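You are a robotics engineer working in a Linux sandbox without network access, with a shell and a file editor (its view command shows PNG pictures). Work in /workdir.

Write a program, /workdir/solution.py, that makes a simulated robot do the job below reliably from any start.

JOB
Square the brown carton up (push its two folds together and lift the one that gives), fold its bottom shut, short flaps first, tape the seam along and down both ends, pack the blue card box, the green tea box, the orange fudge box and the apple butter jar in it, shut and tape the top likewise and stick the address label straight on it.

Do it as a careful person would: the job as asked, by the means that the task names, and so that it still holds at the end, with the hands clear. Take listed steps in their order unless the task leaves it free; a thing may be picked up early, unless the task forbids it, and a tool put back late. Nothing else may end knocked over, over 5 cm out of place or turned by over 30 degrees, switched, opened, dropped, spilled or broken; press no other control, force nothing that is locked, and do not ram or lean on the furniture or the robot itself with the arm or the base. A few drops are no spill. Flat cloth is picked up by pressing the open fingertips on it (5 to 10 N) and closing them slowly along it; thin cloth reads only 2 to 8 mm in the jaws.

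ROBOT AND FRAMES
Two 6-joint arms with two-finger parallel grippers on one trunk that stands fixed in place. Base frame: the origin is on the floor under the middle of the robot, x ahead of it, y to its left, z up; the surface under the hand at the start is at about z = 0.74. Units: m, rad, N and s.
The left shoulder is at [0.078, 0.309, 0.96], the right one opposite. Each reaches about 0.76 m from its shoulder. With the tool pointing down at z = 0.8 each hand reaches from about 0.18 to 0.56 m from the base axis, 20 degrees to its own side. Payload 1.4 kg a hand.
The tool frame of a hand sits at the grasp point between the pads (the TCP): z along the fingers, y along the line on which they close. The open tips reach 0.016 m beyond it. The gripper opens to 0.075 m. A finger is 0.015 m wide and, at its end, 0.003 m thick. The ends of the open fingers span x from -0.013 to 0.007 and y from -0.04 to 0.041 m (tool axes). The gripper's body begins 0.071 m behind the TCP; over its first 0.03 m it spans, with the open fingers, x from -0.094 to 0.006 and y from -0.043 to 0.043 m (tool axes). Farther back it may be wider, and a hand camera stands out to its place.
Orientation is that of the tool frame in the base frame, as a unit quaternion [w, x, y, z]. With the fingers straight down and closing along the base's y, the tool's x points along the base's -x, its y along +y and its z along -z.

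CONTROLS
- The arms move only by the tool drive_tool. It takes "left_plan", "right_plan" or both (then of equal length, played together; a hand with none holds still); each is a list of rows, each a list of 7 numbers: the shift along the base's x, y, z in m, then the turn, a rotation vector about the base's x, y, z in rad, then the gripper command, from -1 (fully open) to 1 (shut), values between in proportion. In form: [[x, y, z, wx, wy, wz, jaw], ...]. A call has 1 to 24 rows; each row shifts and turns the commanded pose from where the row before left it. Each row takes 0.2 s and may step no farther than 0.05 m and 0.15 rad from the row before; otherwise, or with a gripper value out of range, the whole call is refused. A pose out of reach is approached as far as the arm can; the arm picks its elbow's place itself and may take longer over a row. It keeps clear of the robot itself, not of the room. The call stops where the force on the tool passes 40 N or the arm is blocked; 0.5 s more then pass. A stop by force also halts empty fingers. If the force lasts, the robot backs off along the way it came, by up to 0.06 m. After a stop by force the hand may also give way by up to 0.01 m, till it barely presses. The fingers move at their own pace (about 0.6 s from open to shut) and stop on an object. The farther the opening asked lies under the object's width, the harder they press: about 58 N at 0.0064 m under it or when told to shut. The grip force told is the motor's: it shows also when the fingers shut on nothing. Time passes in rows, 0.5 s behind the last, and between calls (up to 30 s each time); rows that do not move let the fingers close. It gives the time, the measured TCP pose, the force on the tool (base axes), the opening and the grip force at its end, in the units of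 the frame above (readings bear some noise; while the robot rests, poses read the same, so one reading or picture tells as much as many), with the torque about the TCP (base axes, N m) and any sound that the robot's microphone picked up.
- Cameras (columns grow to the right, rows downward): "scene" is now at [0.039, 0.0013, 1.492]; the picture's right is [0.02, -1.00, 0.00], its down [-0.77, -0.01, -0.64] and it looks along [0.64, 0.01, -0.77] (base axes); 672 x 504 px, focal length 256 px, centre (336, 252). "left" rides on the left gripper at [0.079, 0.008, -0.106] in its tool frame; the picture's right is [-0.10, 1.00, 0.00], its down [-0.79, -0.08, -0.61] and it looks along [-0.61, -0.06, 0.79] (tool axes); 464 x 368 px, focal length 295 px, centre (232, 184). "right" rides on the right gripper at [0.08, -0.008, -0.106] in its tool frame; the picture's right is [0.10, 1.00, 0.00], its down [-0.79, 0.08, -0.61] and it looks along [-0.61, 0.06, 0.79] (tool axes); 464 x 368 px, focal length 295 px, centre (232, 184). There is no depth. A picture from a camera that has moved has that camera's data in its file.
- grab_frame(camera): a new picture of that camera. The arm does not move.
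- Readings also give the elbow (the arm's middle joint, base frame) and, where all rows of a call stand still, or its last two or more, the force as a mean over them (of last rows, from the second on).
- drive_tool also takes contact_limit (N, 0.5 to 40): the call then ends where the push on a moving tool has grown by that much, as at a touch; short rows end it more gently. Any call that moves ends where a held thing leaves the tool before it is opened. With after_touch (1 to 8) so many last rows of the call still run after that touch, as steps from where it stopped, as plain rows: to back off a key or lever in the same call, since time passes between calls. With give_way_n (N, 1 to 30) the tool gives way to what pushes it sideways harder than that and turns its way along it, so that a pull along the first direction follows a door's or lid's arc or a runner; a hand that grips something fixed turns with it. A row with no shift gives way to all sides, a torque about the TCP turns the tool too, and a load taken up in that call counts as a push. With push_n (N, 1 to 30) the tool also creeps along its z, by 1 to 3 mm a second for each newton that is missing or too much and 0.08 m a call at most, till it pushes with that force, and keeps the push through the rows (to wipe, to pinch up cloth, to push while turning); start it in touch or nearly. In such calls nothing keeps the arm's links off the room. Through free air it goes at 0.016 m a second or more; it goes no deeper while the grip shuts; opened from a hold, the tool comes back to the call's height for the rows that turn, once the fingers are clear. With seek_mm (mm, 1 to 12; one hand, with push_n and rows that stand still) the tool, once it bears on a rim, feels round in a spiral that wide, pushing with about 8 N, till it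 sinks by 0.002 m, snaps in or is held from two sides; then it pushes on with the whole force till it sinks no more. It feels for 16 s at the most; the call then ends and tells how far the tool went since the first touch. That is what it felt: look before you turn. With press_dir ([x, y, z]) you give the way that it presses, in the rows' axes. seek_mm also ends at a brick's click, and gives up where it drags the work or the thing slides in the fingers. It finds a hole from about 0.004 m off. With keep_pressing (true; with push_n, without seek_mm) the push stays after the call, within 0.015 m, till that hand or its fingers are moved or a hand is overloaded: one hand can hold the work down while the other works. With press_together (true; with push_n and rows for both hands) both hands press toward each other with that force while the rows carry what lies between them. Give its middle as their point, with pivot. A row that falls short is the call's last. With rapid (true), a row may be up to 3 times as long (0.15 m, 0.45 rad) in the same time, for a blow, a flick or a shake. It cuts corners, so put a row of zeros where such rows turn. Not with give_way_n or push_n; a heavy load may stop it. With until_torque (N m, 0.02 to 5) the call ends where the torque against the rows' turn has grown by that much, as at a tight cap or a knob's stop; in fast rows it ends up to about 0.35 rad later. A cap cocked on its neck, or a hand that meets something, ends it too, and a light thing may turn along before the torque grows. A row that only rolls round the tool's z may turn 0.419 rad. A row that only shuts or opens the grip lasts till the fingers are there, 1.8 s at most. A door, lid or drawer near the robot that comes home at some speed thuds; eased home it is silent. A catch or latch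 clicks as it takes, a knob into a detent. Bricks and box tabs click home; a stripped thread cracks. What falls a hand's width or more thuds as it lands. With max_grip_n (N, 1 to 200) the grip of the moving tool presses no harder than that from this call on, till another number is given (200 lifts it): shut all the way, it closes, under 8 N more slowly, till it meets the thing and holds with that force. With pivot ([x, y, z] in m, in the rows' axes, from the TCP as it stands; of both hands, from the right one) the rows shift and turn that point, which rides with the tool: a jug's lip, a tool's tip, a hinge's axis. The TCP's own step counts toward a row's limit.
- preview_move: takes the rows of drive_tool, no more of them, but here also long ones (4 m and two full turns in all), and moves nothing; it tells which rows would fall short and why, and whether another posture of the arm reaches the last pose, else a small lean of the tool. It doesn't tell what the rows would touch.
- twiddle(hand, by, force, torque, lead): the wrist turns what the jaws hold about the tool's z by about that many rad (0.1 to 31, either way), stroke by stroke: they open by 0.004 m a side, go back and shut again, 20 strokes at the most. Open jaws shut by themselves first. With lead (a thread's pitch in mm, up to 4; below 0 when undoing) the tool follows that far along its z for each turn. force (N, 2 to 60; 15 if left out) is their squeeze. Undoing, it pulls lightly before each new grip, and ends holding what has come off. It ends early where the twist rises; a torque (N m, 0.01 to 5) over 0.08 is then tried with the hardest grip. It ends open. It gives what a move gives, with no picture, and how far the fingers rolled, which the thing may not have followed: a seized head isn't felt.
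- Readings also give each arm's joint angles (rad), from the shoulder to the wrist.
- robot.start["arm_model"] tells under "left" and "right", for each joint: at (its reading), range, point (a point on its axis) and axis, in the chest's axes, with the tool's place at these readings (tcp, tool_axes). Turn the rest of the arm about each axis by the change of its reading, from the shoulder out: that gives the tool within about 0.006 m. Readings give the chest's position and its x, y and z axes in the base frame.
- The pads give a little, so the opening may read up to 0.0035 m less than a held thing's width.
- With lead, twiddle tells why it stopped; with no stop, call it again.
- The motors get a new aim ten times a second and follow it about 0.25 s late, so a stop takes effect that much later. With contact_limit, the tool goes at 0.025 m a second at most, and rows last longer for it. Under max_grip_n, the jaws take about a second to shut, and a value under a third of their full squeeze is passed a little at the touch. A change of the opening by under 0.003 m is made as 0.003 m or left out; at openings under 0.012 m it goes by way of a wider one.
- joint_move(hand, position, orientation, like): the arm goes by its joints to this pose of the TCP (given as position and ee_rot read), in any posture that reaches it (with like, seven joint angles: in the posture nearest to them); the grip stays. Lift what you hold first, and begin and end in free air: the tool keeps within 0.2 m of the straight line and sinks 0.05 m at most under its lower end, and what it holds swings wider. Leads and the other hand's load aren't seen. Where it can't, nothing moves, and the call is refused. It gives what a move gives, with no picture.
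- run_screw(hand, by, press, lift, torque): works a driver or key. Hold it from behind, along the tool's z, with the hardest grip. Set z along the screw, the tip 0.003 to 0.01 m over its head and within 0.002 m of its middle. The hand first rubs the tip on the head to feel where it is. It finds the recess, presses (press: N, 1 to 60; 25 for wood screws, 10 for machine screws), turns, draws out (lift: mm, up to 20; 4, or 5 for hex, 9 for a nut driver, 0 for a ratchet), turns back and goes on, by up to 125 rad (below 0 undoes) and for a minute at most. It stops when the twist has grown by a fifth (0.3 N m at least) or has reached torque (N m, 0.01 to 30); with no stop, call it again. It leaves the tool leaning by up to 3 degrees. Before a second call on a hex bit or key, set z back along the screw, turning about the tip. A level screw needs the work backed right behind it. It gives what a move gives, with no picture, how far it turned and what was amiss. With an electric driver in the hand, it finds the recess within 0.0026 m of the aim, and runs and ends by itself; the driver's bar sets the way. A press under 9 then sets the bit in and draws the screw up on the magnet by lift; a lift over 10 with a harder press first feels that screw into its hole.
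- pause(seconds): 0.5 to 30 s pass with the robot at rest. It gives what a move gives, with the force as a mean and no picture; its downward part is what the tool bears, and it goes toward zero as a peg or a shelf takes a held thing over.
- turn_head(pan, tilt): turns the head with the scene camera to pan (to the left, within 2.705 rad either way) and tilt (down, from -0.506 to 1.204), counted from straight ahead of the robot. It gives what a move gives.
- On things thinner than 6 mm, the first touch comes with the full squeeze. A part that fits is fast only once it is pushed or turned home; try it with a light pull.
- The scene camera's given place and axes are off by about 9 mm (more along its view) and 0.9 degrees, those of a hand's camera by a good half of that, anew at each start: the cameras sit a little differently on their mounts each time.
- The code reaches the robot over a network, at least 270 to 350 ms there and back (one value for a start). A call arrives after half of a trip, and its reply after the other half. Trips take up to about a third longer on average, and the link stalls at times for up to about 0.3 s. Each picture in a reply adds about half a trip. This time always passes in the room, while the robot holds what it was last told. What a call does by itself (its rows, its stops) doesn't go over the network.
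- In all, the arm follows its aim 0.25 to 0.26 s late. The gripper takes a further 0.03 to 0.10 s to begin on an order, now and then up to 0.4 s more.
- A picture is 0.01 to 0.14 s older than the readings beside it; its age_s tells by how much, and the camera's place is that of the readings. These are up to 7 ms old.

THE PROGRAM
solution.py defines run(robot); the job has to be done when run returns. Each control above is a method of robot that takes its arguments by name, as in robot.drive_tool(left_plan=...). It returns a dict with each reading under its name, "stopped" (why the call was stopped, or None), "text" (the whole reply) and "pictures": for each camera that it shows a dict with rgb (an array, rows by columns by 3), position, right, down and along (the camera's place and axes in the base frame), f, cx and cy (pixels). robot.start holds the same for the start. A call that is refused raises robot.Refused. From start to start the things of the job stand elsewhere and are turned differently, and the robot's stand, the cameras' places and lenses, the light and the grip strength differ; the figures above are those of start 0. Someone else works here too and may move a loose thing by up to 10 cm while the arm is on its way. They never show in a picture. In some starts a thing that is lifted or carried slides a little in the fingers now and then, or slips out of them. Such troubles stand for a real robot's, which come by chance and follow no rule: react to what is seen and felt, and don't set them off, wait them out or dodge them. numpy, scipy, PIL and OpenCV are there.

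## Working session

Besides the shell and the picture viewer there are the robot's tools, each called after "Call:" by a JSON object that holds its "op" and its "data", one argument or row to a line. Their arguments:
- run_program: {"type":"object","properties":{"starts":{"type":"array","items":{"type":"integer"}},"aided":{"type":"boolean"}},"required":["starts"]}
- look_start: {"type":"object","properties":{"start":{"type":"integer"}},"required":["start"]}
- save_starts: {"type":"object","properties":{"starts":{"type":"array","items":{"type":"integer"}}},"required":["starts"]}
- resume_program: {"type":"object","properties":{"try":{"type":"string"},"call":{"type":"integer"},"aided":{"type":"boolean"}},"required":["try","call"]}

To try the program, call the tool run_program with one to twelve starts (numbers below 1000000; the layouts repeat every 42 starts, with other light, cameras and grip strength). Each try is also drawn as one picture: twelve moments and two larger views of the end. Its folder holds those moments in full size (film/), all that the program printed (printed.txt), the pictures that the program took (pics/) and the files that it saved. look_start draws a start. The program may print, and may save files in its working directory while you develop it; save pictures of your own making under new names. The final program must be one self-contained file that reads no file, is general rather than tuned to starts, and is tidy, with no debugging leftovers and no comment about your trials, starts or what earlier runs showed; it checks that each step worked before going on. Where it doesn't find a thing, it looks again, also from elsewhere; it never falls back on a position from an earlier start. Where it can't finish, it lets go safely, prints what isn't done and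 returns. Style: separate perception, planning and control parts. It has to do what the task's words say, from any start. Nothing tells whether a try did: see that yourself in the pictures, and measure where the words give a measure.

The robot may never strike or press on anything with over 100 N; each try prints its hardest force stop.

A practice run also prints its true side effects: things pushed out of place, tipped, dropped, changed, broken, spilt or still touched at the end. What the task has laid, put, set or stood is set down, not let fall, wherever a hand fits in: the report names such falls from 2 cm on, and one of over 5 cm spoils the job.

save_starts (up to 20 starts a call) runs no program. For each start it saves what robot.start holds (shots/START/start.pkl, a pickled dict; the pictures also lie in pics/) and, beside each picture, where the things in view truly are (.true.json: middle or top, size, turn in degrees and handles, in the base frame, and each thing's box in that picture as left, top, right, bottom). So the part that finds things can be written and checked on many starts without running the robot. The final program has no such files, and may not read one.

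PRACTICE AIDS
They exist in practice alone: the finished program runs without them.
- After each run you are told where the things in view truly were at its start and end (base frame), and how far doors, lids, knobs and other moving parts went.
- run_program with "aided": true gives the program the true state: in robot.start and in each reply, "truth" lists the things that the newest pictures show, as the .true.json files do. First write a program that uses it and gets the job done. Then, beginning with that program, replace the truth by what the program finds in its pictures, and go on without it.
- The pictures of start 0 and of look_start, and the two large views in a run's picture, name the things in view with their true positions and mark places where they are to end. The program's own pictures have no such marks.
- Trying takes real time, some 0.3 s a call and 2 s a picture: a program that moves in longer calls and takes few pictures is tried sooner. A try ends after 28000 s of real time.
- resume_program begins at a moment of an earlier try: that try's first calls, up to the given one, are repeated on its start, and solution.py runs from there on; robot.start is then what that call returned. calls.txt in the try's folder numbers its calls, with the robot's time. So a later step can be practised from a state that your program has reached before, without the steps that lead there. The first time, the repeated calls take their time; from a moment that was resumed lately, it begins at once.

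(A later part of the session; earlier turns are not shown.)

```bash
cd /workdir && cat > t_gap.py <<'E'
"""t_gap.py RUN START.. : right gap per call while the gun is held"""
import pickle,sys,numpy as np
for s in sys.argv[2:]:
    K=pickle.load(open(f'runs/{sys.argv[1]}_start{s}/calls.pkl','rb')); o=[]; last=None
    for k in K:
        if k[1]=='grab_frame': continue
        g=k[2].get('right_finger_gap'); f=k[2].get('right_finger_force')
        if g is None: continue
        held=f>40 and .01<g<.03
        if held and (last is None or abs(g-last)>.0006): o.append('%d:%.1f/%.0f'%(k[0],g*1000,f)); last=g
        if not held and last is not None: o.append('%d:%.0f%s|'%(k[0],g*1000,' '+(k[2].get('stopped') or '')[:20] if k[2].get('stopped') else '')); last=None
    print(s,*o)
E
python t_gap.py 100 66 67 68 69 70 71 72 73 74 75 77; python t_gap.py 098 58; tail -12 runs/100_start66/log.txt; cat runs/100_start66/printed.txt | tail -5
```

```text
66 189:21.9/56 193:62| 325:21.9/56 393:18|
67 71:21.8/51 76:62| 335:21.8/51 408:62| 779:21.8/51 851:62|
68 238:21.8/57 243:62| 380:21.8/56 458:62|
69 147:21.7/56 151:62| 402:21.7/56 472:62|
70 85:21.8/53 89:62| 341:21.8/53 413:62| 746:21.8/53 817:62| 870:21.8/53 874:62|
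71 94:21.9/52 101:62| 353:21.9/52 426:62| 767:21.9/52 837:62| 890:21.9/52 895:62|
72 92:22.0/55 98:62| 347:22.0/55 419:62|
73 70:21.8/59 74:62| 329:21.8/59
74 219:21.9/51 223:62| 356:21.9/52 428:62| 775:21.9/52 845:62| 897:21.9/52 901:62|
75 217:21.8/55 221:62| 354:22.0/55 429:62|
77 96:21.9/60 101:62| 358:21.9/60 434:62|
58 78:21.7/59 83:62| 350:21.7/59 416:62| 514:21.7/59 516:0 stopped in row 5 (ri|
 C 434 -134 36 up s88 [-0 38 1 0]  ~ -1,2,1 
 C 437 -132 37 up s88 [-0 96 -1 110]  ~ -2,5,-1 
 C 435 -132 37 up s88 [48 96 -1 111]  ~ -1,5,-0 
# tape the bottom 318 655s
 C 432 -133 35 up s90 [90 96 90 90]  ~ -4,4,1 
 c 321 tape g  -7,-16,-2 
 grasp 14.0 -2.0
Trying to tape the bottom: stopped in row 1 (right hand): the held thing left the tool; the commanded pose is now the measured one.
Trying to tape the bottom: not seen.
Trying to tape the bottom: not seen.
Trying to tape the bottom: not seen.
Not done: tape the bottom; lay it on its side; stand it upright; pack the blue card box; pack the green tea box; pack the orange fudge box; pack the apple butter jar; fold the top shut; tape the top; stick the label on; put the tape gun back.
@394 Trying to tape the bottom: stopped in row 1 (right hand): the held thing left the tool; the commanded pose is now the measured one.
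@407 Trying to tape the bottom: not seen.
@416 Trying to tape the bottom: not seen.
@425 Trying to tape the bottom: not seen.
@427 Not done: tape the bottom; lay it on its side; stand it upright; pack the blue card box; pack the green tea box; pack the orange fudge box; pack the apple butter jar; fold the top shut; tape the top; stick the label on; put the tape gun back.
```

```bash
cd /workdir && cat > t_gap2.py <<'E'
import core as c, dv, numpy as np, pickle, sys
from core import *
run,s,lo,hi=sys.argv[1],*map(int,sys.argv[2:5])
for k in pickle.load(open(f'runs/{run}_start{s}/calls.pkl','rb')):
    if lo<=k[0]<=hi and k[1]!='grab_frame':
        r=k[2]; P=dv.pose(r,RIGHT)
        print(k[0],k[1][:5],'%.1f'%r['time'],np.int32(P.origin*1000),'z',np.int32(P.axes[:,2]*100),'y',np.int32(P.axes[:,1]*100),'g%.1f'%(r['right_finger_gap']*1000),np.round(r['right_force']),r.get('heard') or '',(r.get('stopped') or '')[:40], len(k[3].get('right_plan',[])) if len(k)>3 else '')
E
python t_gap2.py 100 66 386 396; python t_gap2.py 098 58 513 518; python t_gap2.py 100 70 404 413; ls runs/100_start66/film
```

```text
00_0s.png
01_61s.png
02_163s.png
03_267s.png
04_383s.png
05_459s.png
06_604s.png
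07_662s.png
08_772s.png
09_807s.png
10_822s.png
11_830s.pngTraceback (most recent call last):
  File "/workdir/t_gap2.py", line 7, in <module>
    print(k[0],k[1][:5],'%.1f'%r['time'],np.int32(P.origin*1000),'z',np.int32(P.axes[:,2]*100),'y',np.int32(P.axes[:,1]*100),'g%.1f'%(r['right_finger_gap']*1000),np.round(r['right_force']),r.get('heard') or '',(r.get('stopped') or '')[:40], len(k[3].get('right_plan',[])) if len(k)>3 else '')
                                                                                                                                                                                                                                                     ^^^^^^^^
AttributeError: 'str' object has no attribute 'get'
Traceback (most recent call last):
  File "/workdir/t_gap2.py", line 7, in <module>
    print(k[0],k[1][:5],'%.1f'%r['time'],np.int32(P.origin*1000),'z',np.int32(P.axes[:,2]*100),'y',np.int32(P.axes[:,1]*100),'g%.1f'%(r['right_finger_gap']*1000),np.round(r['right_force']),r.get('heard') or '',(r.get('stopped') or '')[:40], len(k[3].get('right_plan',[])) if len(k)>3 else '')
                                                                                                                                                                                                                                                     ^^^^^^^^
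AttributeError: 'str' object has no attribute 'get'
Traceback (most recent call last):
  File "/workdir/t_gap2.py", line 7, in <module>
    print(k[0],k[1][:5],'%.1f'%r['time'],np.int32(P.origin*1000),'z',np.int32(P.axes[:,2]*100),'y',np.int32(P.axes[:,1]*100),'g%.1f'%(r['right_finger_gap']*1000),np.round(r['right_force']),r.get('heard') or '',(r.get('stopped') or '')[:40], len(k[3].get('right_plan',[])) if len(k)>3 else '')
                                                                                                                                                                                                                                                     ^^^^^^^^
AttributeError: 'str' object has no attribute 'get'
```

```bash
cd /workdir && sed -i "s/, len(k\[3\].get('right_plan',\[\])) if len(k)>3 else '')/)/" t_gap2.py; python t_gap2.py 100 66 386 396; python t_gap2.py 098 58 513 518; python t_gap2.py 100 70 404 413
```

```text
386 drive 763.9 [ 316   40 1042] z [ 88  45 -11] y [-44  71 -54] g21.9 [-3.  5. -8.] snap 
387 drive 765.4 [ 314   42 1043] z [ 87  46 -11] y [-44  72 -53] g21.9 [-2. -3. -4.]  
388 drive 766.6 [ 315   41 1043] z [ 88  45 -11] y [-44  72 -53] g21.9 [-1. -2. -4.]  
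389 drive 772.3 [ 502 -222 1173] z [ 82  53 -15] y [-54  84   1] g21.9 [-6.  2. -9.]  
390 drive 773.6 [ 525 -254 1171] z [ 82  53 -15] y [-53  84   6] g21.9 [-4.  1. -7.]  
391 drive 776.0 [ 525 -254 1172] z [ 82  54 -15] y [-53  84   6] g21.9 [-2.  1. -6.]  
392 drive 777.3 [ 525 -254 1172] z [ 82  54 -15] y [-53  84   6] g21.9 [-2.  0. -6.]  
393 drive 784.1 [ 518 -502 1129] z [ 86 -12 -49] y [50  8 85] g17.7 [ 1. -0. -1.]  
394 drive 785.0 [ 519 -500 1140] z [ 87 -12 -46] y [47  8 87] g0.0 [ 2. -3.  1.] thud stopped in row 1 (right hand): the held 
395 drive 786.2 [ 519 -500 1140] z [ 87 -12 -46] y [47  8 87] g0.0 [ 1. -0.  0.]  
396 drive 787.3 [ 524 -496 1169] z [ 91 -11 -38] y [39 11 91] g0.0 [ 1. -2.  1.]  
513 drive 972.6 [ 408 -632  767] z [ 11   3 -99] y [ 35 -93   0] g61.9 [ 1. -0.  2.]  
514 drive 974.1 [ 410 -632  768] z [ 11   3 -99] y [ 35 -93   0] g21.7 [-2.  1.  1.]  
515 drive 975.2 [ 410 -632  768] z [ 11   3 -99] y [ 35 -93   0] g21.7 [-1.  0.  1.]  
516 drive 977.7 [ 415 -629  875] z [ 14   4 -98] y [ 36 -93   0] g0.0 [ 0.  0. -1.]  stopped in row 5 (right hand): the held 
517 drive 978.8 [ 415 -629  875] z [ 14   4 -98] y [ 36 -93   0] g0.0 [ 0.  0. -0.]  
518 drive 979.9 [ 426 -629  893] z [ 21   4 -97] y [ 36 -93   3] g0.0 [ 5. -5.  0.]  
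404 drive 796.7 [ 521 -198 1162] z [ 75  63 -16] y [-64  76   1] g21.8 [-3.  1. -6.]  
405 drive 798.0 [ 546 -229 1161] z [ 75  63 -16] y [-63  76   7] g21.8 [-6.  0. -7.]  
406 drive 800.5 [ 546 -229 1161] z [ 75  63 -15] y [-63  76   7] g21.8 [-2.  1. -5.]  
407 drive 801.7 [ 546 -229 1161] z [ 75  63 -15] y [-63  76   7] g21.8 [-2.  0. -4.]  
408 drive 808.4 [ 557 -461 1095] z [ 81   2 -57] y [56 17 80] g21.8 [-8.  5. -9.]  
409 drive 812.9 [ 440 -579  789] z [  8  11 -99] y [ 64 -76  -3] g21.8 [-2.  3. -3.]  
410 drive 814.3 [ 440 -580  773] z [  8  11 -99] y [ 64 -76  -3] g21.8 [-4.  6. -2.]  
411 drive 815.6 [ 438 -579  768] z [  8  11 -99] y [ 64 -76  -3] g21.8 [-4.  5.  0.]  
412 drive 816.9 [ 439 -578  768] z [  8  11 -99] y [ 64 -76  -3] g21.8 [ 2. -3.  1.]  
413 drive 818.2 [ 439 -578  768] z [  8  11 -98] y [ 64 -76  -3] g61.9 [-1.  1.  0.]  
```

View /workdir/runs/100_start66/film/11_830s.png

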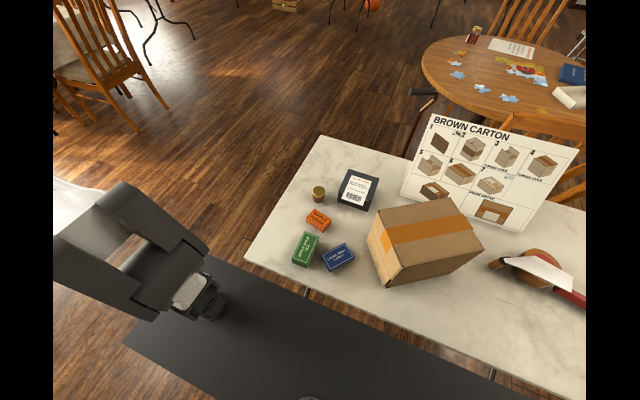

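```bash
cd /workdir && for s in 66 67 68 69 70 71 72 73 74 75 77; do echo -n "$s: "; grep -h "tape g\|~ tape\|grasp" runs/100_start$s/log.txt | tr -s ' ' | tr '\n' '|' | cut -c1-260; echo; done; sed -n '/^class Gun/,/^class Feeder/p' src/30_things.py; grep -n "def diff" -A6 src/hook.py; grep -n "def true_thing" -A14 src/hook.py
```

```text
66: # lay the tape gun ready 181 420s| c 185 tape g -7,-14,-2 | ~ tape 7,17,2| c 321 tape g -7,-16,-2 | grasp 14.0 -2.0|Not done: tape the bottom; lay it on its side; stand it upright; pack the blue card box; pack the green tea box; pack the orange fudge box; pack

67:  c 67 tape g -10,-7,-1 |# lay the tape gun ready 195 456s| c 326 tape g -5,-13,-2 | grasp 12.0 -3.0| c 775 tape g -5,-10,-1 | grasp 9.0 -3.0|Not done: stick the label on; put the tape gun back.|

68: # lay the tape gun ready 230 513s| c 234 tape g -12,-7,-2 | c 376 tape g -9,-8,-1 | grasp 15.0 -1.0|Not done: tape the bottom; lay it on its side; stand it upright; pack the blue card box; pack the green tea box; pack the orange fudge box; pack the apple butte

69:  ~ tape 10,9,0| ~ tape 10,9,0| ~ tape 10,8,0| c 143 tape g -10,-8,-0 |# lay the tape gun ready 272 633s| c 398 tape g -8,-15,-2 | grasp 17.0 -2.0|Not done: tape the bottom; lay it on its side; stand it upright; pack the blue card box; pack the green tea box; p

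70:  c 81 tape g -6,-8,-1 |# lay the tape gun ready 207 473s| c 336 tape g -3,-11,-0 | grasp 13.0 -1.0| c 742 tape g -2,-14,-1 | grasp 16.0 -1.0|# put the tape gun back 861 1736s| c 866 tape g -2,-12,-0 |

71:  ~ tape 11,13,3| ~ tape 11,14,3| ~ tape 11,13,3| c 90 tape g -11,-13,-3 | ~ tape 6,13,0|# lay the tape gun ready 224 503s| ~ tape 6,12,-0| c 349 tape g -6,-12,0 | grasp 17.0 -2.0| c 762 tape g -7,-11,0 | grasp 17.0 -2.0|# put the tape gun back 881 1760s| ~ tap

72:  ~ tape 11,9,2| ~ tape 11,8,2| ~ tape 11,8,2| c 88 tape g -11,-8,-2 | ~ tape 7,11,1|# lay the tape gun ready 218 486s| ~ tape 6,9,1| c 343 tape g -5,-12,-1 | grasp 15.0 -1.0|Not done: fold the top shut; tape the top; stick the label on; put the tape gun back.|

73:  c 66 tape g -5,-13,-1 |# lay the tape gun ready 194 425s| c 325 tape g -5,-13,-1 | grasp 14.0 -31.0|Not done: tape the bottom; lay it on its side; stand it upright; pack the blue card box; pack the green tea box; pack the orange fudge box; pack the apple butt

74: # lay the tape gun ready 211 482s| c 215 tape g -6,-12,-2 | c 352 tape g -6,-10,-1 | grasp 10.0 -1.0| c 771 tape g -5,-11,-1 | grasp 11.0 -1.0|# put the tape gun back 889 1768s| c 893 tape g -5,-11,-2 |

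75: # lay the tape gun ready 204 469s| c 208 tape g -13,-12,-3 | c 350 tape g -10,-13,-2 | grasp 17.0 -2.0|Not done: tape the bottom; lay it on its side; stand it upright; pack the blue card box; pack the green tea box; pack the orange fudge box; pack the apple bu

77:  ~ tape 9,12,2| ~ tape 9,12,2| ~ tape 9,12,2| c 92 tape g -9,-12,-2 | ~ tape 4,15,1|# lay the tape gun ready 222 495s| ~ tape 4,15,1| c 350 tape g -4,-15,-1 | grasp 16.0 -2.0| ~ tape 4,14,1| ~ tape 3,15,1| ~ tape 4,14,1|Not done: tape the bottom; lay it on its

class Gun(Thing):
    """The tape gun on its side; its frame lies under the roller, with x from handle to roller."""
    name = 'tape gun'
    ROLL = V(-0.117, 0.056, 0)
    HANDLE = 0.022                      # its width in the jaws
    MIDDLE = 0.029                      # height of the tape's and the handle's middle
    WEIGHT, CENTRE = 4.5, V(-0.155, 0.05, MIDDLE)

    def recentred(self, yaw):
        """The gun as if it had turned from the given yaw about its middle, not about the roller."""
        x, y, _ = (Rz(yaw) - Rz(self.yaw)) @ self.CENTRE
        return replace(self, x=self.x + x, y=self.y + y)

    def handle(self):
        return self.frame.box((-0.294, 0.02, 0.013), (-0.175, 0.045, 0.045))

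    def boxes(self):
        return [self.handle(), self.frame.box((-0.12, -0.013, 0), (0.013, 0.035, 0.056)),
                *[self.frame.child(self.ROLL, Rz(yaw)).box((-0.056, -0.03, 0), (0.056, 0.03, 0.058))
                  for yaw in (0, 60, 120)]]

    def hulls(self):
        """Only the red parts: handle and hub."""
        return [self.handle().corners(), self.frame.place(self.ROLL + disc(0.038, 0.056))]


@dataclass(frozen=True)
class HeldGun:
    """The gun in a hand, and how it has slid and tipped from the grasp that was meant."""
    hand: Frame
    meant: Frame
    slid: float = 0.0
    tipped: float = 0.0

    @property
    def grasp(self):
        """The tool's frame in the gun's."""
        return Frame(self.meant.origin - V(self.slid, 0, 0), Ry(-self.tipped) @ self.meant.axes)

    def hulls(self):
        """Handle, roll, plate, and the tape from the roll to the roller."""
        roller, roll = disc(0.013, 0.005, 0.053), Gun.ROLL + disc(0.056, 0.005, 0.053)
        plate = np.vstack([disc(0.013, 0), Gun.ROLL + disc(0.03, 0)])
        parts = Gun(0, 0, 0).handle().corners() - TABLE_Z * UP, roll, plate, np.vstack([roller, roll[3::16]])
        return [self.hand.place(self.grasp.local(part)) for part in parts]

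    def holes(self):
        return []


@dataclass(frozen=True)
class Carton(Thing):
    """The carton, lying on a long wall or standing on one end, with its frame on the table.

    The lead end faces the robot or is up. Flap angles count inward from straight on; those of the
    lead end are, as it stands, the near, right, far and left flap's.
    """
    standing: bool = False
    shear: float = 2.0                  # angle between the walls: 0 flat, 90 square
    near: float = 0.0
    right: float = 0.0
    far: float = 0.0
    left: float = 0.0
    tail_shut: bool = False

    name = 'carton'
    LONG, WIDE, WALL, FLAP, CARD = 0.2234, 0.1634, 0.101, 0.08, 0.0035

    @property
    def rim(self):
        """Frame in the middle of the upper flaps' hinges, as the carton stands."""
        return self.frame.child(V(0, 0, self.WALL + (0.002 if self.tail_shut else self.FLAP + 0.001)))

    def panels(self):
        """The four corners of each wall, then of each lead flap, then of each open tail flap."""
        slant = self.WIDE * V(sind(self.shear), -cosd(self.shear), 0)
        first = V(0, self.LONG / 2, 0) - (slant / 2 if self.standing else 0)
        ring = first + np.array([NIL, V(0, -self.LONG, 0), V(0, -self.LONG, 0) + slant, slant])
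        start, end = ring, np.roll(ring, -1, 0)
        inward = np.cross(UP, end - start) / length(end - start)[:, None]
        angles = V(self.near, self.right, self.far, self.left)[:, None]
        sunk = V(0, 0.004, 0, 0.004)[:, None] * UP
        reach = self.FLAP * (cosd(angles) * UP + sind(angles) * inward)

        def strip(low, high):
            return np.stack([start + low, end + low, end + high, start + high], 1)
        quads = [strip(-self.WALL * UP, NIL), strip(-sunk, reach - sunk)]
        if not self.tail_shut:
            quads.append(strip(-self.WALL * UP, sunk - (self.WALL + self.FLAP) * UP))
        if self.standing:
            return self.rim.place(np.concatenate(quads))
        return self.frame.child(V(-self.WALL / 2, 0, self.CARD), Ry(-90)).place(np.concatenate(quads))

    def mouth(self):
        """The outer corners of the lead flaps."""
        return self.panels()[4:8, 2:].reshape(-1, 3)

    def hulls(self):
        panels = self.panels()
        return [*panels, panels[:4, 0] if self.tail_shut else panels[8:, 2]]

    def boxes(self):
        boxes = []
        for a, b, _, d in self.panels():
            u, v = (b - a) / length(b - a), (d - a) / length(d - a)
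            boxes.append(Box((b + d) / 2, np.c_[u, v, np.cross(u, v)],
                             V(length(b - a), length(d - a), self.CARD) / 2))
        return boxes


@dataclass
class Scene:
    """What is known to be where."""
    table: Table
    leaflet: Leaflet
    brown_print: np.ndarray             # points of the leaflet that could be taken for the carton
    feeder: Feeder = None
    gun: Gun = None
    carton: Carton = None
    goods: dict = field(default_factory=dict)

    def things(self, *without):
        things = [self.leaflet, self.feeder, self.gun, self.carton, *self.goods.values()]
        return [thing for thing in things if thing and not any(thing is out for out in without)]

    def room(self, *without):
        return Room([box for thing in self.things(*without) for box in thing.boxes()], self.table.boxes())


70:def diff(a,b): return 'none' if a is None else '%.0f,%.0f,%.0f'%((a.x-b.x)*1000,(a.y-b.y)*1000,wrapped(a.yaw-b.yaw,180))
65:def true_thing(T,like):
66-    if isinstance(like,Good) and like.name in T: t=T[like.name]; return replace(like,x=t['centre'][0],y=t['centre'][1],yaw=0 if like.round else t['yaw'])
67-    if isinstance(like,Gun) and 'red tape gun' in T: t=T['red tape gun']; c=V(*t['centre'])+Rz(t['yaw'])@V(.1405,-.0495,0); return Gun(c[0],c[1],t['yaw'])
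68-    if isinstance(like,Feeder) and 'address label' in T: t=T['address label']; c=V(*t['centre'])+Rz(t['yaw']+90)@V(.026,0,0); return Feeder(c[0],c[1],t['yaw']+90)
69-def brief(c): return '%.0f %.0f %.0f'%(c.x*1000,c.y*1000,c.yaw)+(' %s s%.0f [%.0f %.0f %.0f %.0f]'%('up' if c.standing else 'ly',c.shear,c.near,c.right,c.far,c.left) if isinstance(c,Carton) else '')
70-def diff(a,b): return 'none' if a is None else '%.0f,%.0f,%.0f'%((a.x-b.x)*1000,(a.y-b.y)*1000,wrapped(a.yaw-b.yaw,180))
```

```bash
cd /workdir && cat > t_gunb.py <<'E'
import core as c, dv, numpy as np, cv2
from core import *
ims=[]
for st in (66,71,74,77):
  for s,L in dv.logs('100',st):
    es=[e for e in L if e['camera']=='scene' and 'state' in e and 'red tape gun' in e['T'] and e['note'].startswith(('make','lay the tape'))]
    for e in (es[0],es[-1]):
        v,S=dv.view_of(e); t=true_thing(e['T'],Gun(0,0,0)); g=find_thing(v,t,lambda p:True)
        im=dv.overlay(v,e['pic']['rgb'],[(t,(0,255,0)),(g,(0,255,255))],z=4)
        u,w=(v.project(t.frame.at(-.16,.04,.03))*4).astype(int); im=np.pad(im,((200,200),(200,200),(0,0)))[w+200-170:w+200+170,u+200-170:u+200+170]
        ims.append(im); print(s,e['n'],brief(t),diff(g,t), e['T']['red tape gun'].get('size'))
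dv.mont(ims,4)
E
python t_gunb.py
```

```text
66 185 581 -610 10 8,13,1 [0.307, 0.125, 0.058]
66 196 545 -608 20 7,17,2 [0.307, 0.125, 0.058]
71 69 509 -490 12 11,13,3 [0.307, 0.125, 0.058]
71 225 490 -586 41 6,12,-0 [0.307, 0.125, 0.058]
74 215 660 -524 35 1824,157,-56 [0.307, 0.125, 0.058]
74 215 660 -524 35 1824,157,-56 [0.307, 0.125, 0.058]
77 65 531 -510 10 9,12,2 [0.307, 0.125, 0.058]
77 223 542 -567 40 4,15,1 [0.307, 0.125, 0.058]
```

View /workdir/v/a.png

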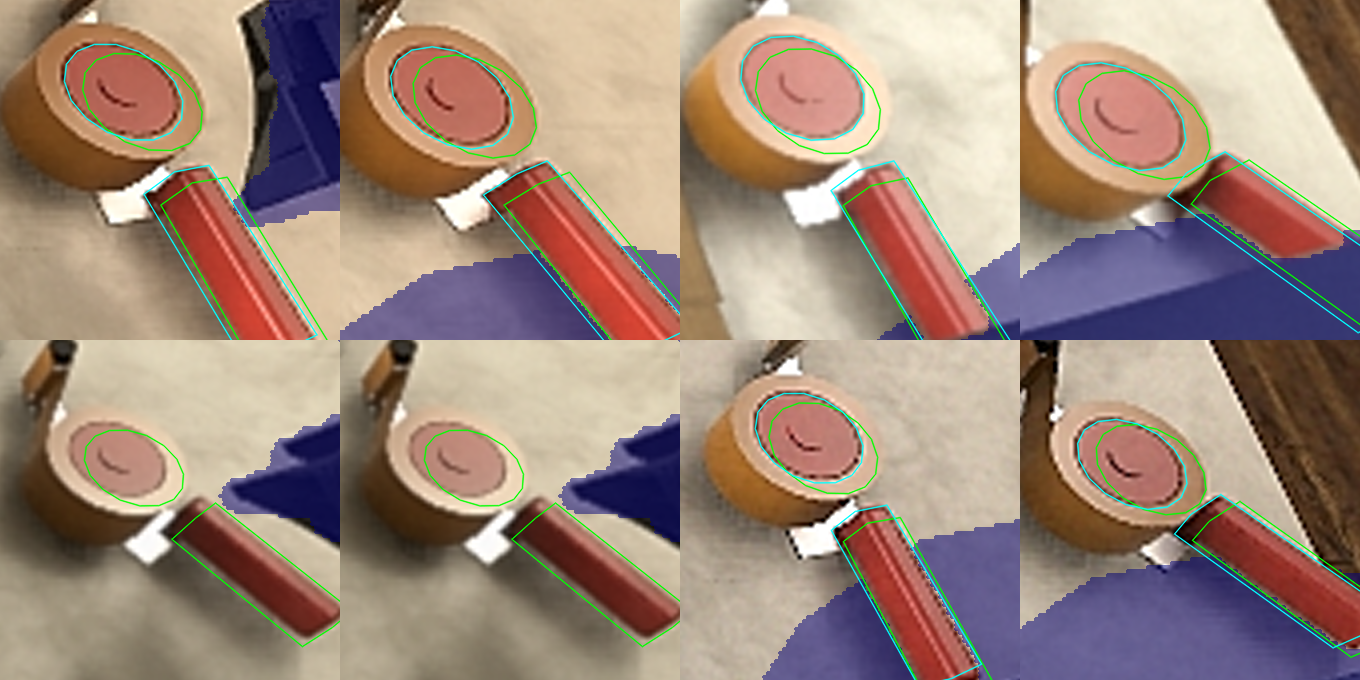

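```bash
cd /workdir && cat > t_gunb2.py <<'E'
import core as c, dv, numpy as np, cv2, pickle
from core import *
rows=[]; goods=[]
for run in ('100','098'):
  for s,L in dv.logs(run):
    last=None; n=0
    for e in L:
        if not(e['camera']=='scene' and 'state' in e and 'red tape gun' in e['T'] and e['note'].startswith(('make','lay the tape','put the'))): continue
        try: v,S=dv.view_of(e)
        except Exception as x: continue
        t=true_thing(e['T'],Gun(0,0,0))
        if np.abs(dv.joints(e,RIGHT)-Arm.PARKED).max()>.15 or last and last.apart(t)<.02: continue
        last=t; g=find_thing(v,t,lambda p:length(p-t.frame.origin)<.4)
        if g and g.apart(t)<.04:
            m=t.frame.place(Gun.CENTRE); d=g.frame.place(Gun.CENTRE)-m
            rows.append([*m[:2],t.yaw,*d[:2]*1000,*(t.frame.axes.T@d)[:2]*1000,g.yaw-t.yaw])
        if n==0:
            for G in GOODS:
                t=true_thing(e['T'],G)
                if t and (g:=find_thing(v,G,lambda p:length(p-t.frame.origin)<.1)): goods.append([t.x,t.y,(g.x-t.x)*1000,(g.y-t.y)*1000])
        n+=1
R=np.array(rows); G=np.array(goods); pickle.dump((R,G),open('/tmp/gunb.pkl','wb'))
np.set_printoptions(precision=2)
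print(len(R),'base',R[:,3:5].mean(0),R[:,3:5].std(0),'gun',R[:,5:7].mean(0),R[:,5:7].std(0),'yaw',R[:,7].mean(),R[:,7].std())
for lo,hi in((-.75,-.65),(-.65,-.58),(-.58,-.5),(-.5,-.2)):
    m=(R[:,1]>lo)&(R[:,1]<=hi); print(lo,m.sum(),R[m].mean(0))
for lo,hi in((-40,0),(0,15),(15,30),(30,60)):
    m=(R[:,2]>lo)&(R[:,2]<=hi); print(lo,m.sum(),R[m].mean(0))
for lo,hi in((-.2,.05),(.05,.15),(.15,.25),(.25,.6)):
    m=(G[:,1]>lo)&(G[:,1]<=hi); print('goods',lo,m.sum(),G[m].mean(0),G[m].std(0)[2:])
E
OMP_NUM_THREADS=1 timeout 550 python t_gunb2.py 2>&1 | grep -v Warn
```

```text
13 base [7.28 7.68] [2.83 3.05] gun [9.73 4.61] [3.03 2.09] yaw 1.8131849755549465 0.8063940182179752
-0.75 3 [ 0.36 -0.66 33.33  7.03 10.27 11.36  4.69  1.27]
-0.65 4 [ 0.37 -0.61 22.5   4.92  9.18  8.25  6.38  1.85]
-0.58 2 [ 0.36 -0.53  4.5   6.49  5.14  7.36  3.58  1.74]
-0.5 4 [ 0.36 -0.48 11.75 10.24  5.52 11.16  3.29  2.22]
-40 1 [  0.37  -0.5  -10.     3.13   2.04   2.73   2.56   2.58]
0 5 [ 0.35 -0.51 11.4   9.45  5.6  10.37  3.58  2.34]
15 4 [ 0.37 -0.61 19.25  6.45  9.36  9.18  6.73  1.75]
30 3 [ 0.37 -0.64 40.67  6.16 10.81 11.71  4.18  0.76]
goods -0.2 1 [ 0.22 -0.05 -6.4   0.45] [0. 0.]
goods 0.05 12 [ 0.36  0.1  -1.67 -0.01] [3.53 1.33]
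goods 0.15 12 [ 0.39  0.21 -2.81  0.17] [3.08 1.62]
goods 0.25 7 [ 0.33  0.29 -1.16 -0.85] [2.24 1.09]
```

```bash
cd /workdir && cat > t_held.py <<'E'
import core as c, dv, numpy as np, cv2, sys
from core import *
ims=[]
def truth_grasp(e):
    T=e['T'].get('red tape gun')
    if not T: return None
    P=Frame(*RIGHT.chain(dv.joints(e,RIGHT))[:2]); G=P.axes@GUN_GRASP.axes.T; vv=V(*T['centre'])-T['handles'][0]; a=G@V(.0935,.017,0); R=turn_of(np.cross(a,vv)/length(a)/length(vv))
    roller=V(*T['centre'])+R@G@V(.1405,-.0495,0); return P,roller
for run,sts in (('100',(66,67,68,69,70,71,72,73,74,75,77)),):
 for st in sts:
  for s,L in dv.logs(run,st):
    for i,e in enumerate(L):
        if not(e['camera']=='scene' and 'state' in e and e['note'].startswith('tape')): continue
        c.ROBOT=None; key=c.loads(e['state'])['key'][RIGHT]
        if key.spot[0]<.1 or key.held is None: continue
        v,S=dv.view_of(e)
        if S.carton.rim.local(key.points[0])[2]<0: continue
        b=dv.view_of(L[i-2])[0]; v,S=dv.view_of(e)
        P=Frame(*RIGHT.chain(dv.joints(e,RIGHT))[:2]); g=find_held_gun(v,b,HeldGun(P,GUN_GRASP)); tg=truth_grasp(e)
        off=S.carton.rim.axes.T@(tg[1]-P.place(g.grasp.local(Gun.MIDDLE*UP)))*1000 if g and tg else None
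        print(s,e['n'],g and '%.0f %.0f'%(g.slid*1000,g.tipped),'true-est',off)
        if s in (66,73,74,71) and len(ims)<6:
            im=dv.overlay(v,e['pic']['rgb'],[(HeldGun(P,GUN_GRASP),(0,255,0)),(g,(0,255,255))],z=2)
            u,w=(v.project(P.origin)*2).astype(int); ims.append(np.pad(im,((300,300),(300,300),(0,0)))[w+300-170:w+300+250,u+300-260:u+300+190])
dv.mont(ims,3)
E
OMP_NUM_THREADS=1 timeout 550 python t_held.py 2>&1 | grep -v Warn
```

```text
66 330 -14 2 true-est [ 1.8 -2.1  3. ]
67 340 -13 2 true-est [ 1.2 -1.4  1.5]
67 784 -9 3 true-est [ 1.9 -1.5  2.8]
68 385 -16 0 true-est [ 3.8 -4.5 -0.2]
69 407 -17 2 true-est [0.3 1.5 3.5]
70 346 -13 1 true-est [ 4.8 -0.5  1.5]
70 751 -17 1 true-est [ 4.5 -1.   0.7]
71 358 -18 1 true-est [ 4.8 -1.5  0.3]
71 772 -17 1 true-est [ 2.6 -1.6  2.2]
72 352 -15 1 true-est [-1.1 -1.5  0.6]
73 334 -14 31 true-est [-5.   1.8 -5.8]
74 361 -11 1 true-est [2.  2.8 2.7]
74 780 -11 1 true-est [ 2.1 -0.1  2.2]
75 359 -17 2 true-est [-1.5 -0.6  1.9]
77 363 -17 1 true-est [-0.  -2.4  4.1]
```

View /workdir/v/a.png

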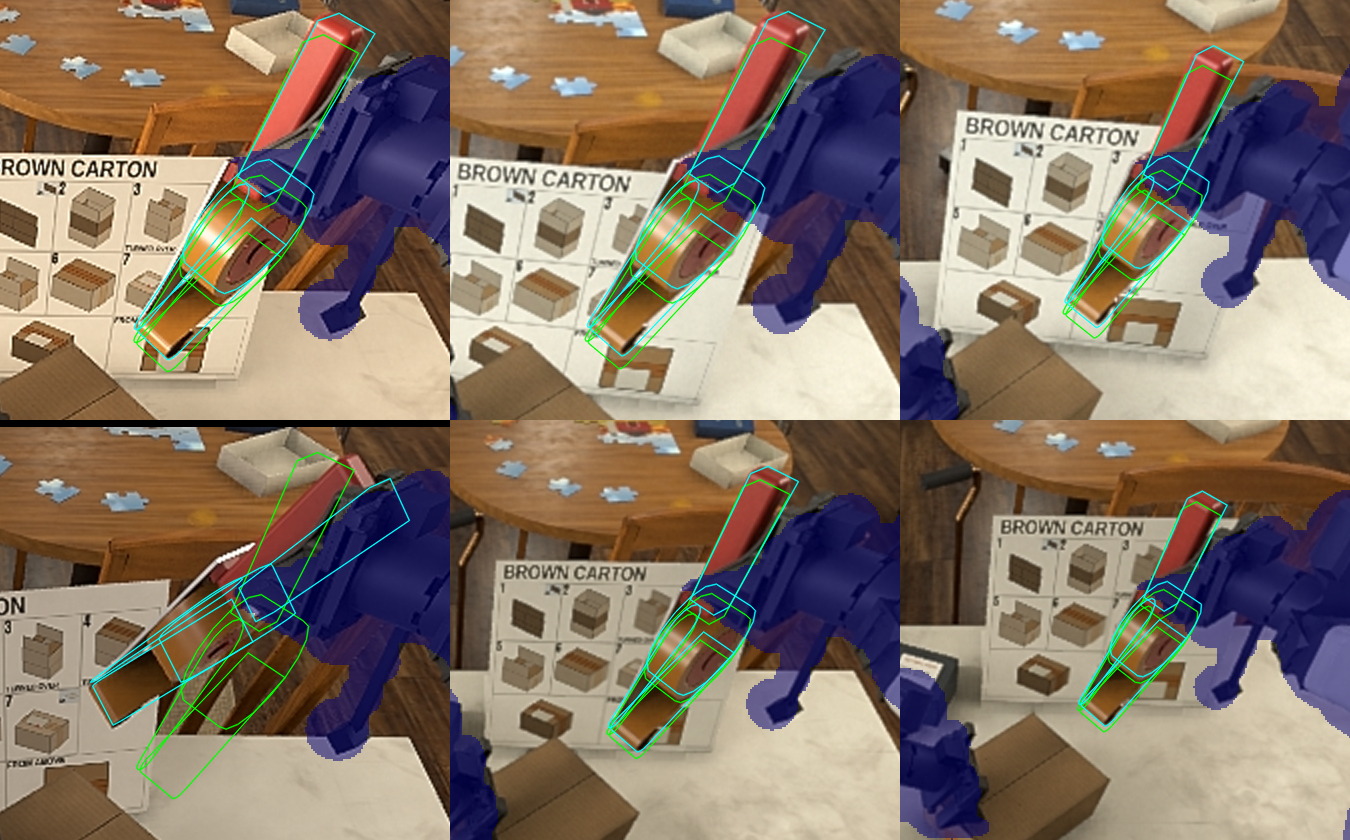

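```bash
cd /workdir && python t_gap2.py 100 73 328 352; grep -n "^def tilted" -A8 src/10_geometry.py
```

```text
328 drive 642.6 [ 430 -612  772] z [ 14   7 -98] y [ 67 -73   4] g62.2 [-3.  2.  0.]  
329 drive 644.1 [ 431 -613  772] z [ 14   7 -98] y [ 67 -73   4] g21.8 [ 0. -1.  1.]  
330 drive 645.1 [ 431 -613  773] z [ 15   7 -98] y [ 67 -73   4] g21.8 [ 2. -2. -1.]  
331 drive 647.1 [ 430 -610  869] z [ 14   9 -98] y [ 67 -73   2] g21.8 [ 7. -6. -5.]  
332 drive 653.7 [ 563 -458 1077] z [ 83  14 -53] y [40 49 76] g21.8 [ 1. -0. -4.]  
333 drive 658.9 [ 556 -276 1156] z [ 78  61 -11] y [-61  78   0] g21.8 [ 5. -0. -1.]  
335 drive 661.7 [ 555 -274 1156] z [ 77  61 -11] y [-62  78   0] g21.8 [ 3. -0. -4.]  
336 drive 662.7 [ 555 -275 1155] z [ 77  61 -11] y [-62  78   0] g21.8 [ 6. -1. -1.]  
337 drive 665.3 [ 555 -275 1155] z [ 77  61 -11] y [-62  78   0] g21.8 [ 2.  0. -4.]  
338 drive 667.8 [ 499 -317 1232] z [ 78  60 -12] y [-61  79   0] g21.8 [ 0.  1. -6.]  
339 drive 674.3 [ 520 -586  986] z [ 63  -1 -77] y [ 74 -25  61] g21.8 [-0.  1. -5.]  
340 drive 677.3 [ 449 -612  827] z [ 27   9 -95] y [ 67 -72  12] g21.8 [-0. -1.  2.]  
341 drive 678.7 [ 450 -613  811] z [ 27   9 -95] y [ 67 -73  11] g21.8 [-2.  1.  3.]  
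342 drive 684.3 [ 450 -613  811] z [ 27   9 -95] y [ 67 -73  11] g21.8 [-1. -1.  2.]  
343 drive 688.5 [ 450 -613  811] z [ 27   9 -95] y [ 67 -73  11] g21.8 [-1. -0.  2.]  
344 drive 692.8 [  79 -579 1057] z [  4 -64 -76] y [99  6  0] g21.8 [ 1. -0. -3.]  
347 turn_ 695.3 [  79 -579 1057] z [  4 -64 -76] y [99  6  0] g21.8 [ 1. -0. -5.]  
349 turn_ 697.7 [  79 -579 1057] z [  4 -64 -76] y [99  6  0] g21.8 [ 0. -1. -4.]  
351 drive 699.2 [  79 -579 1057] z [  4 -64 -76] y [99  6  0] g21.8 [ 0.  0. -5.]  
352 drive 700.2 [  79 -586 1066] z [  3 -67 -73] y [99  6 -1] g21.8 [ 0.  2. -7.]  
```

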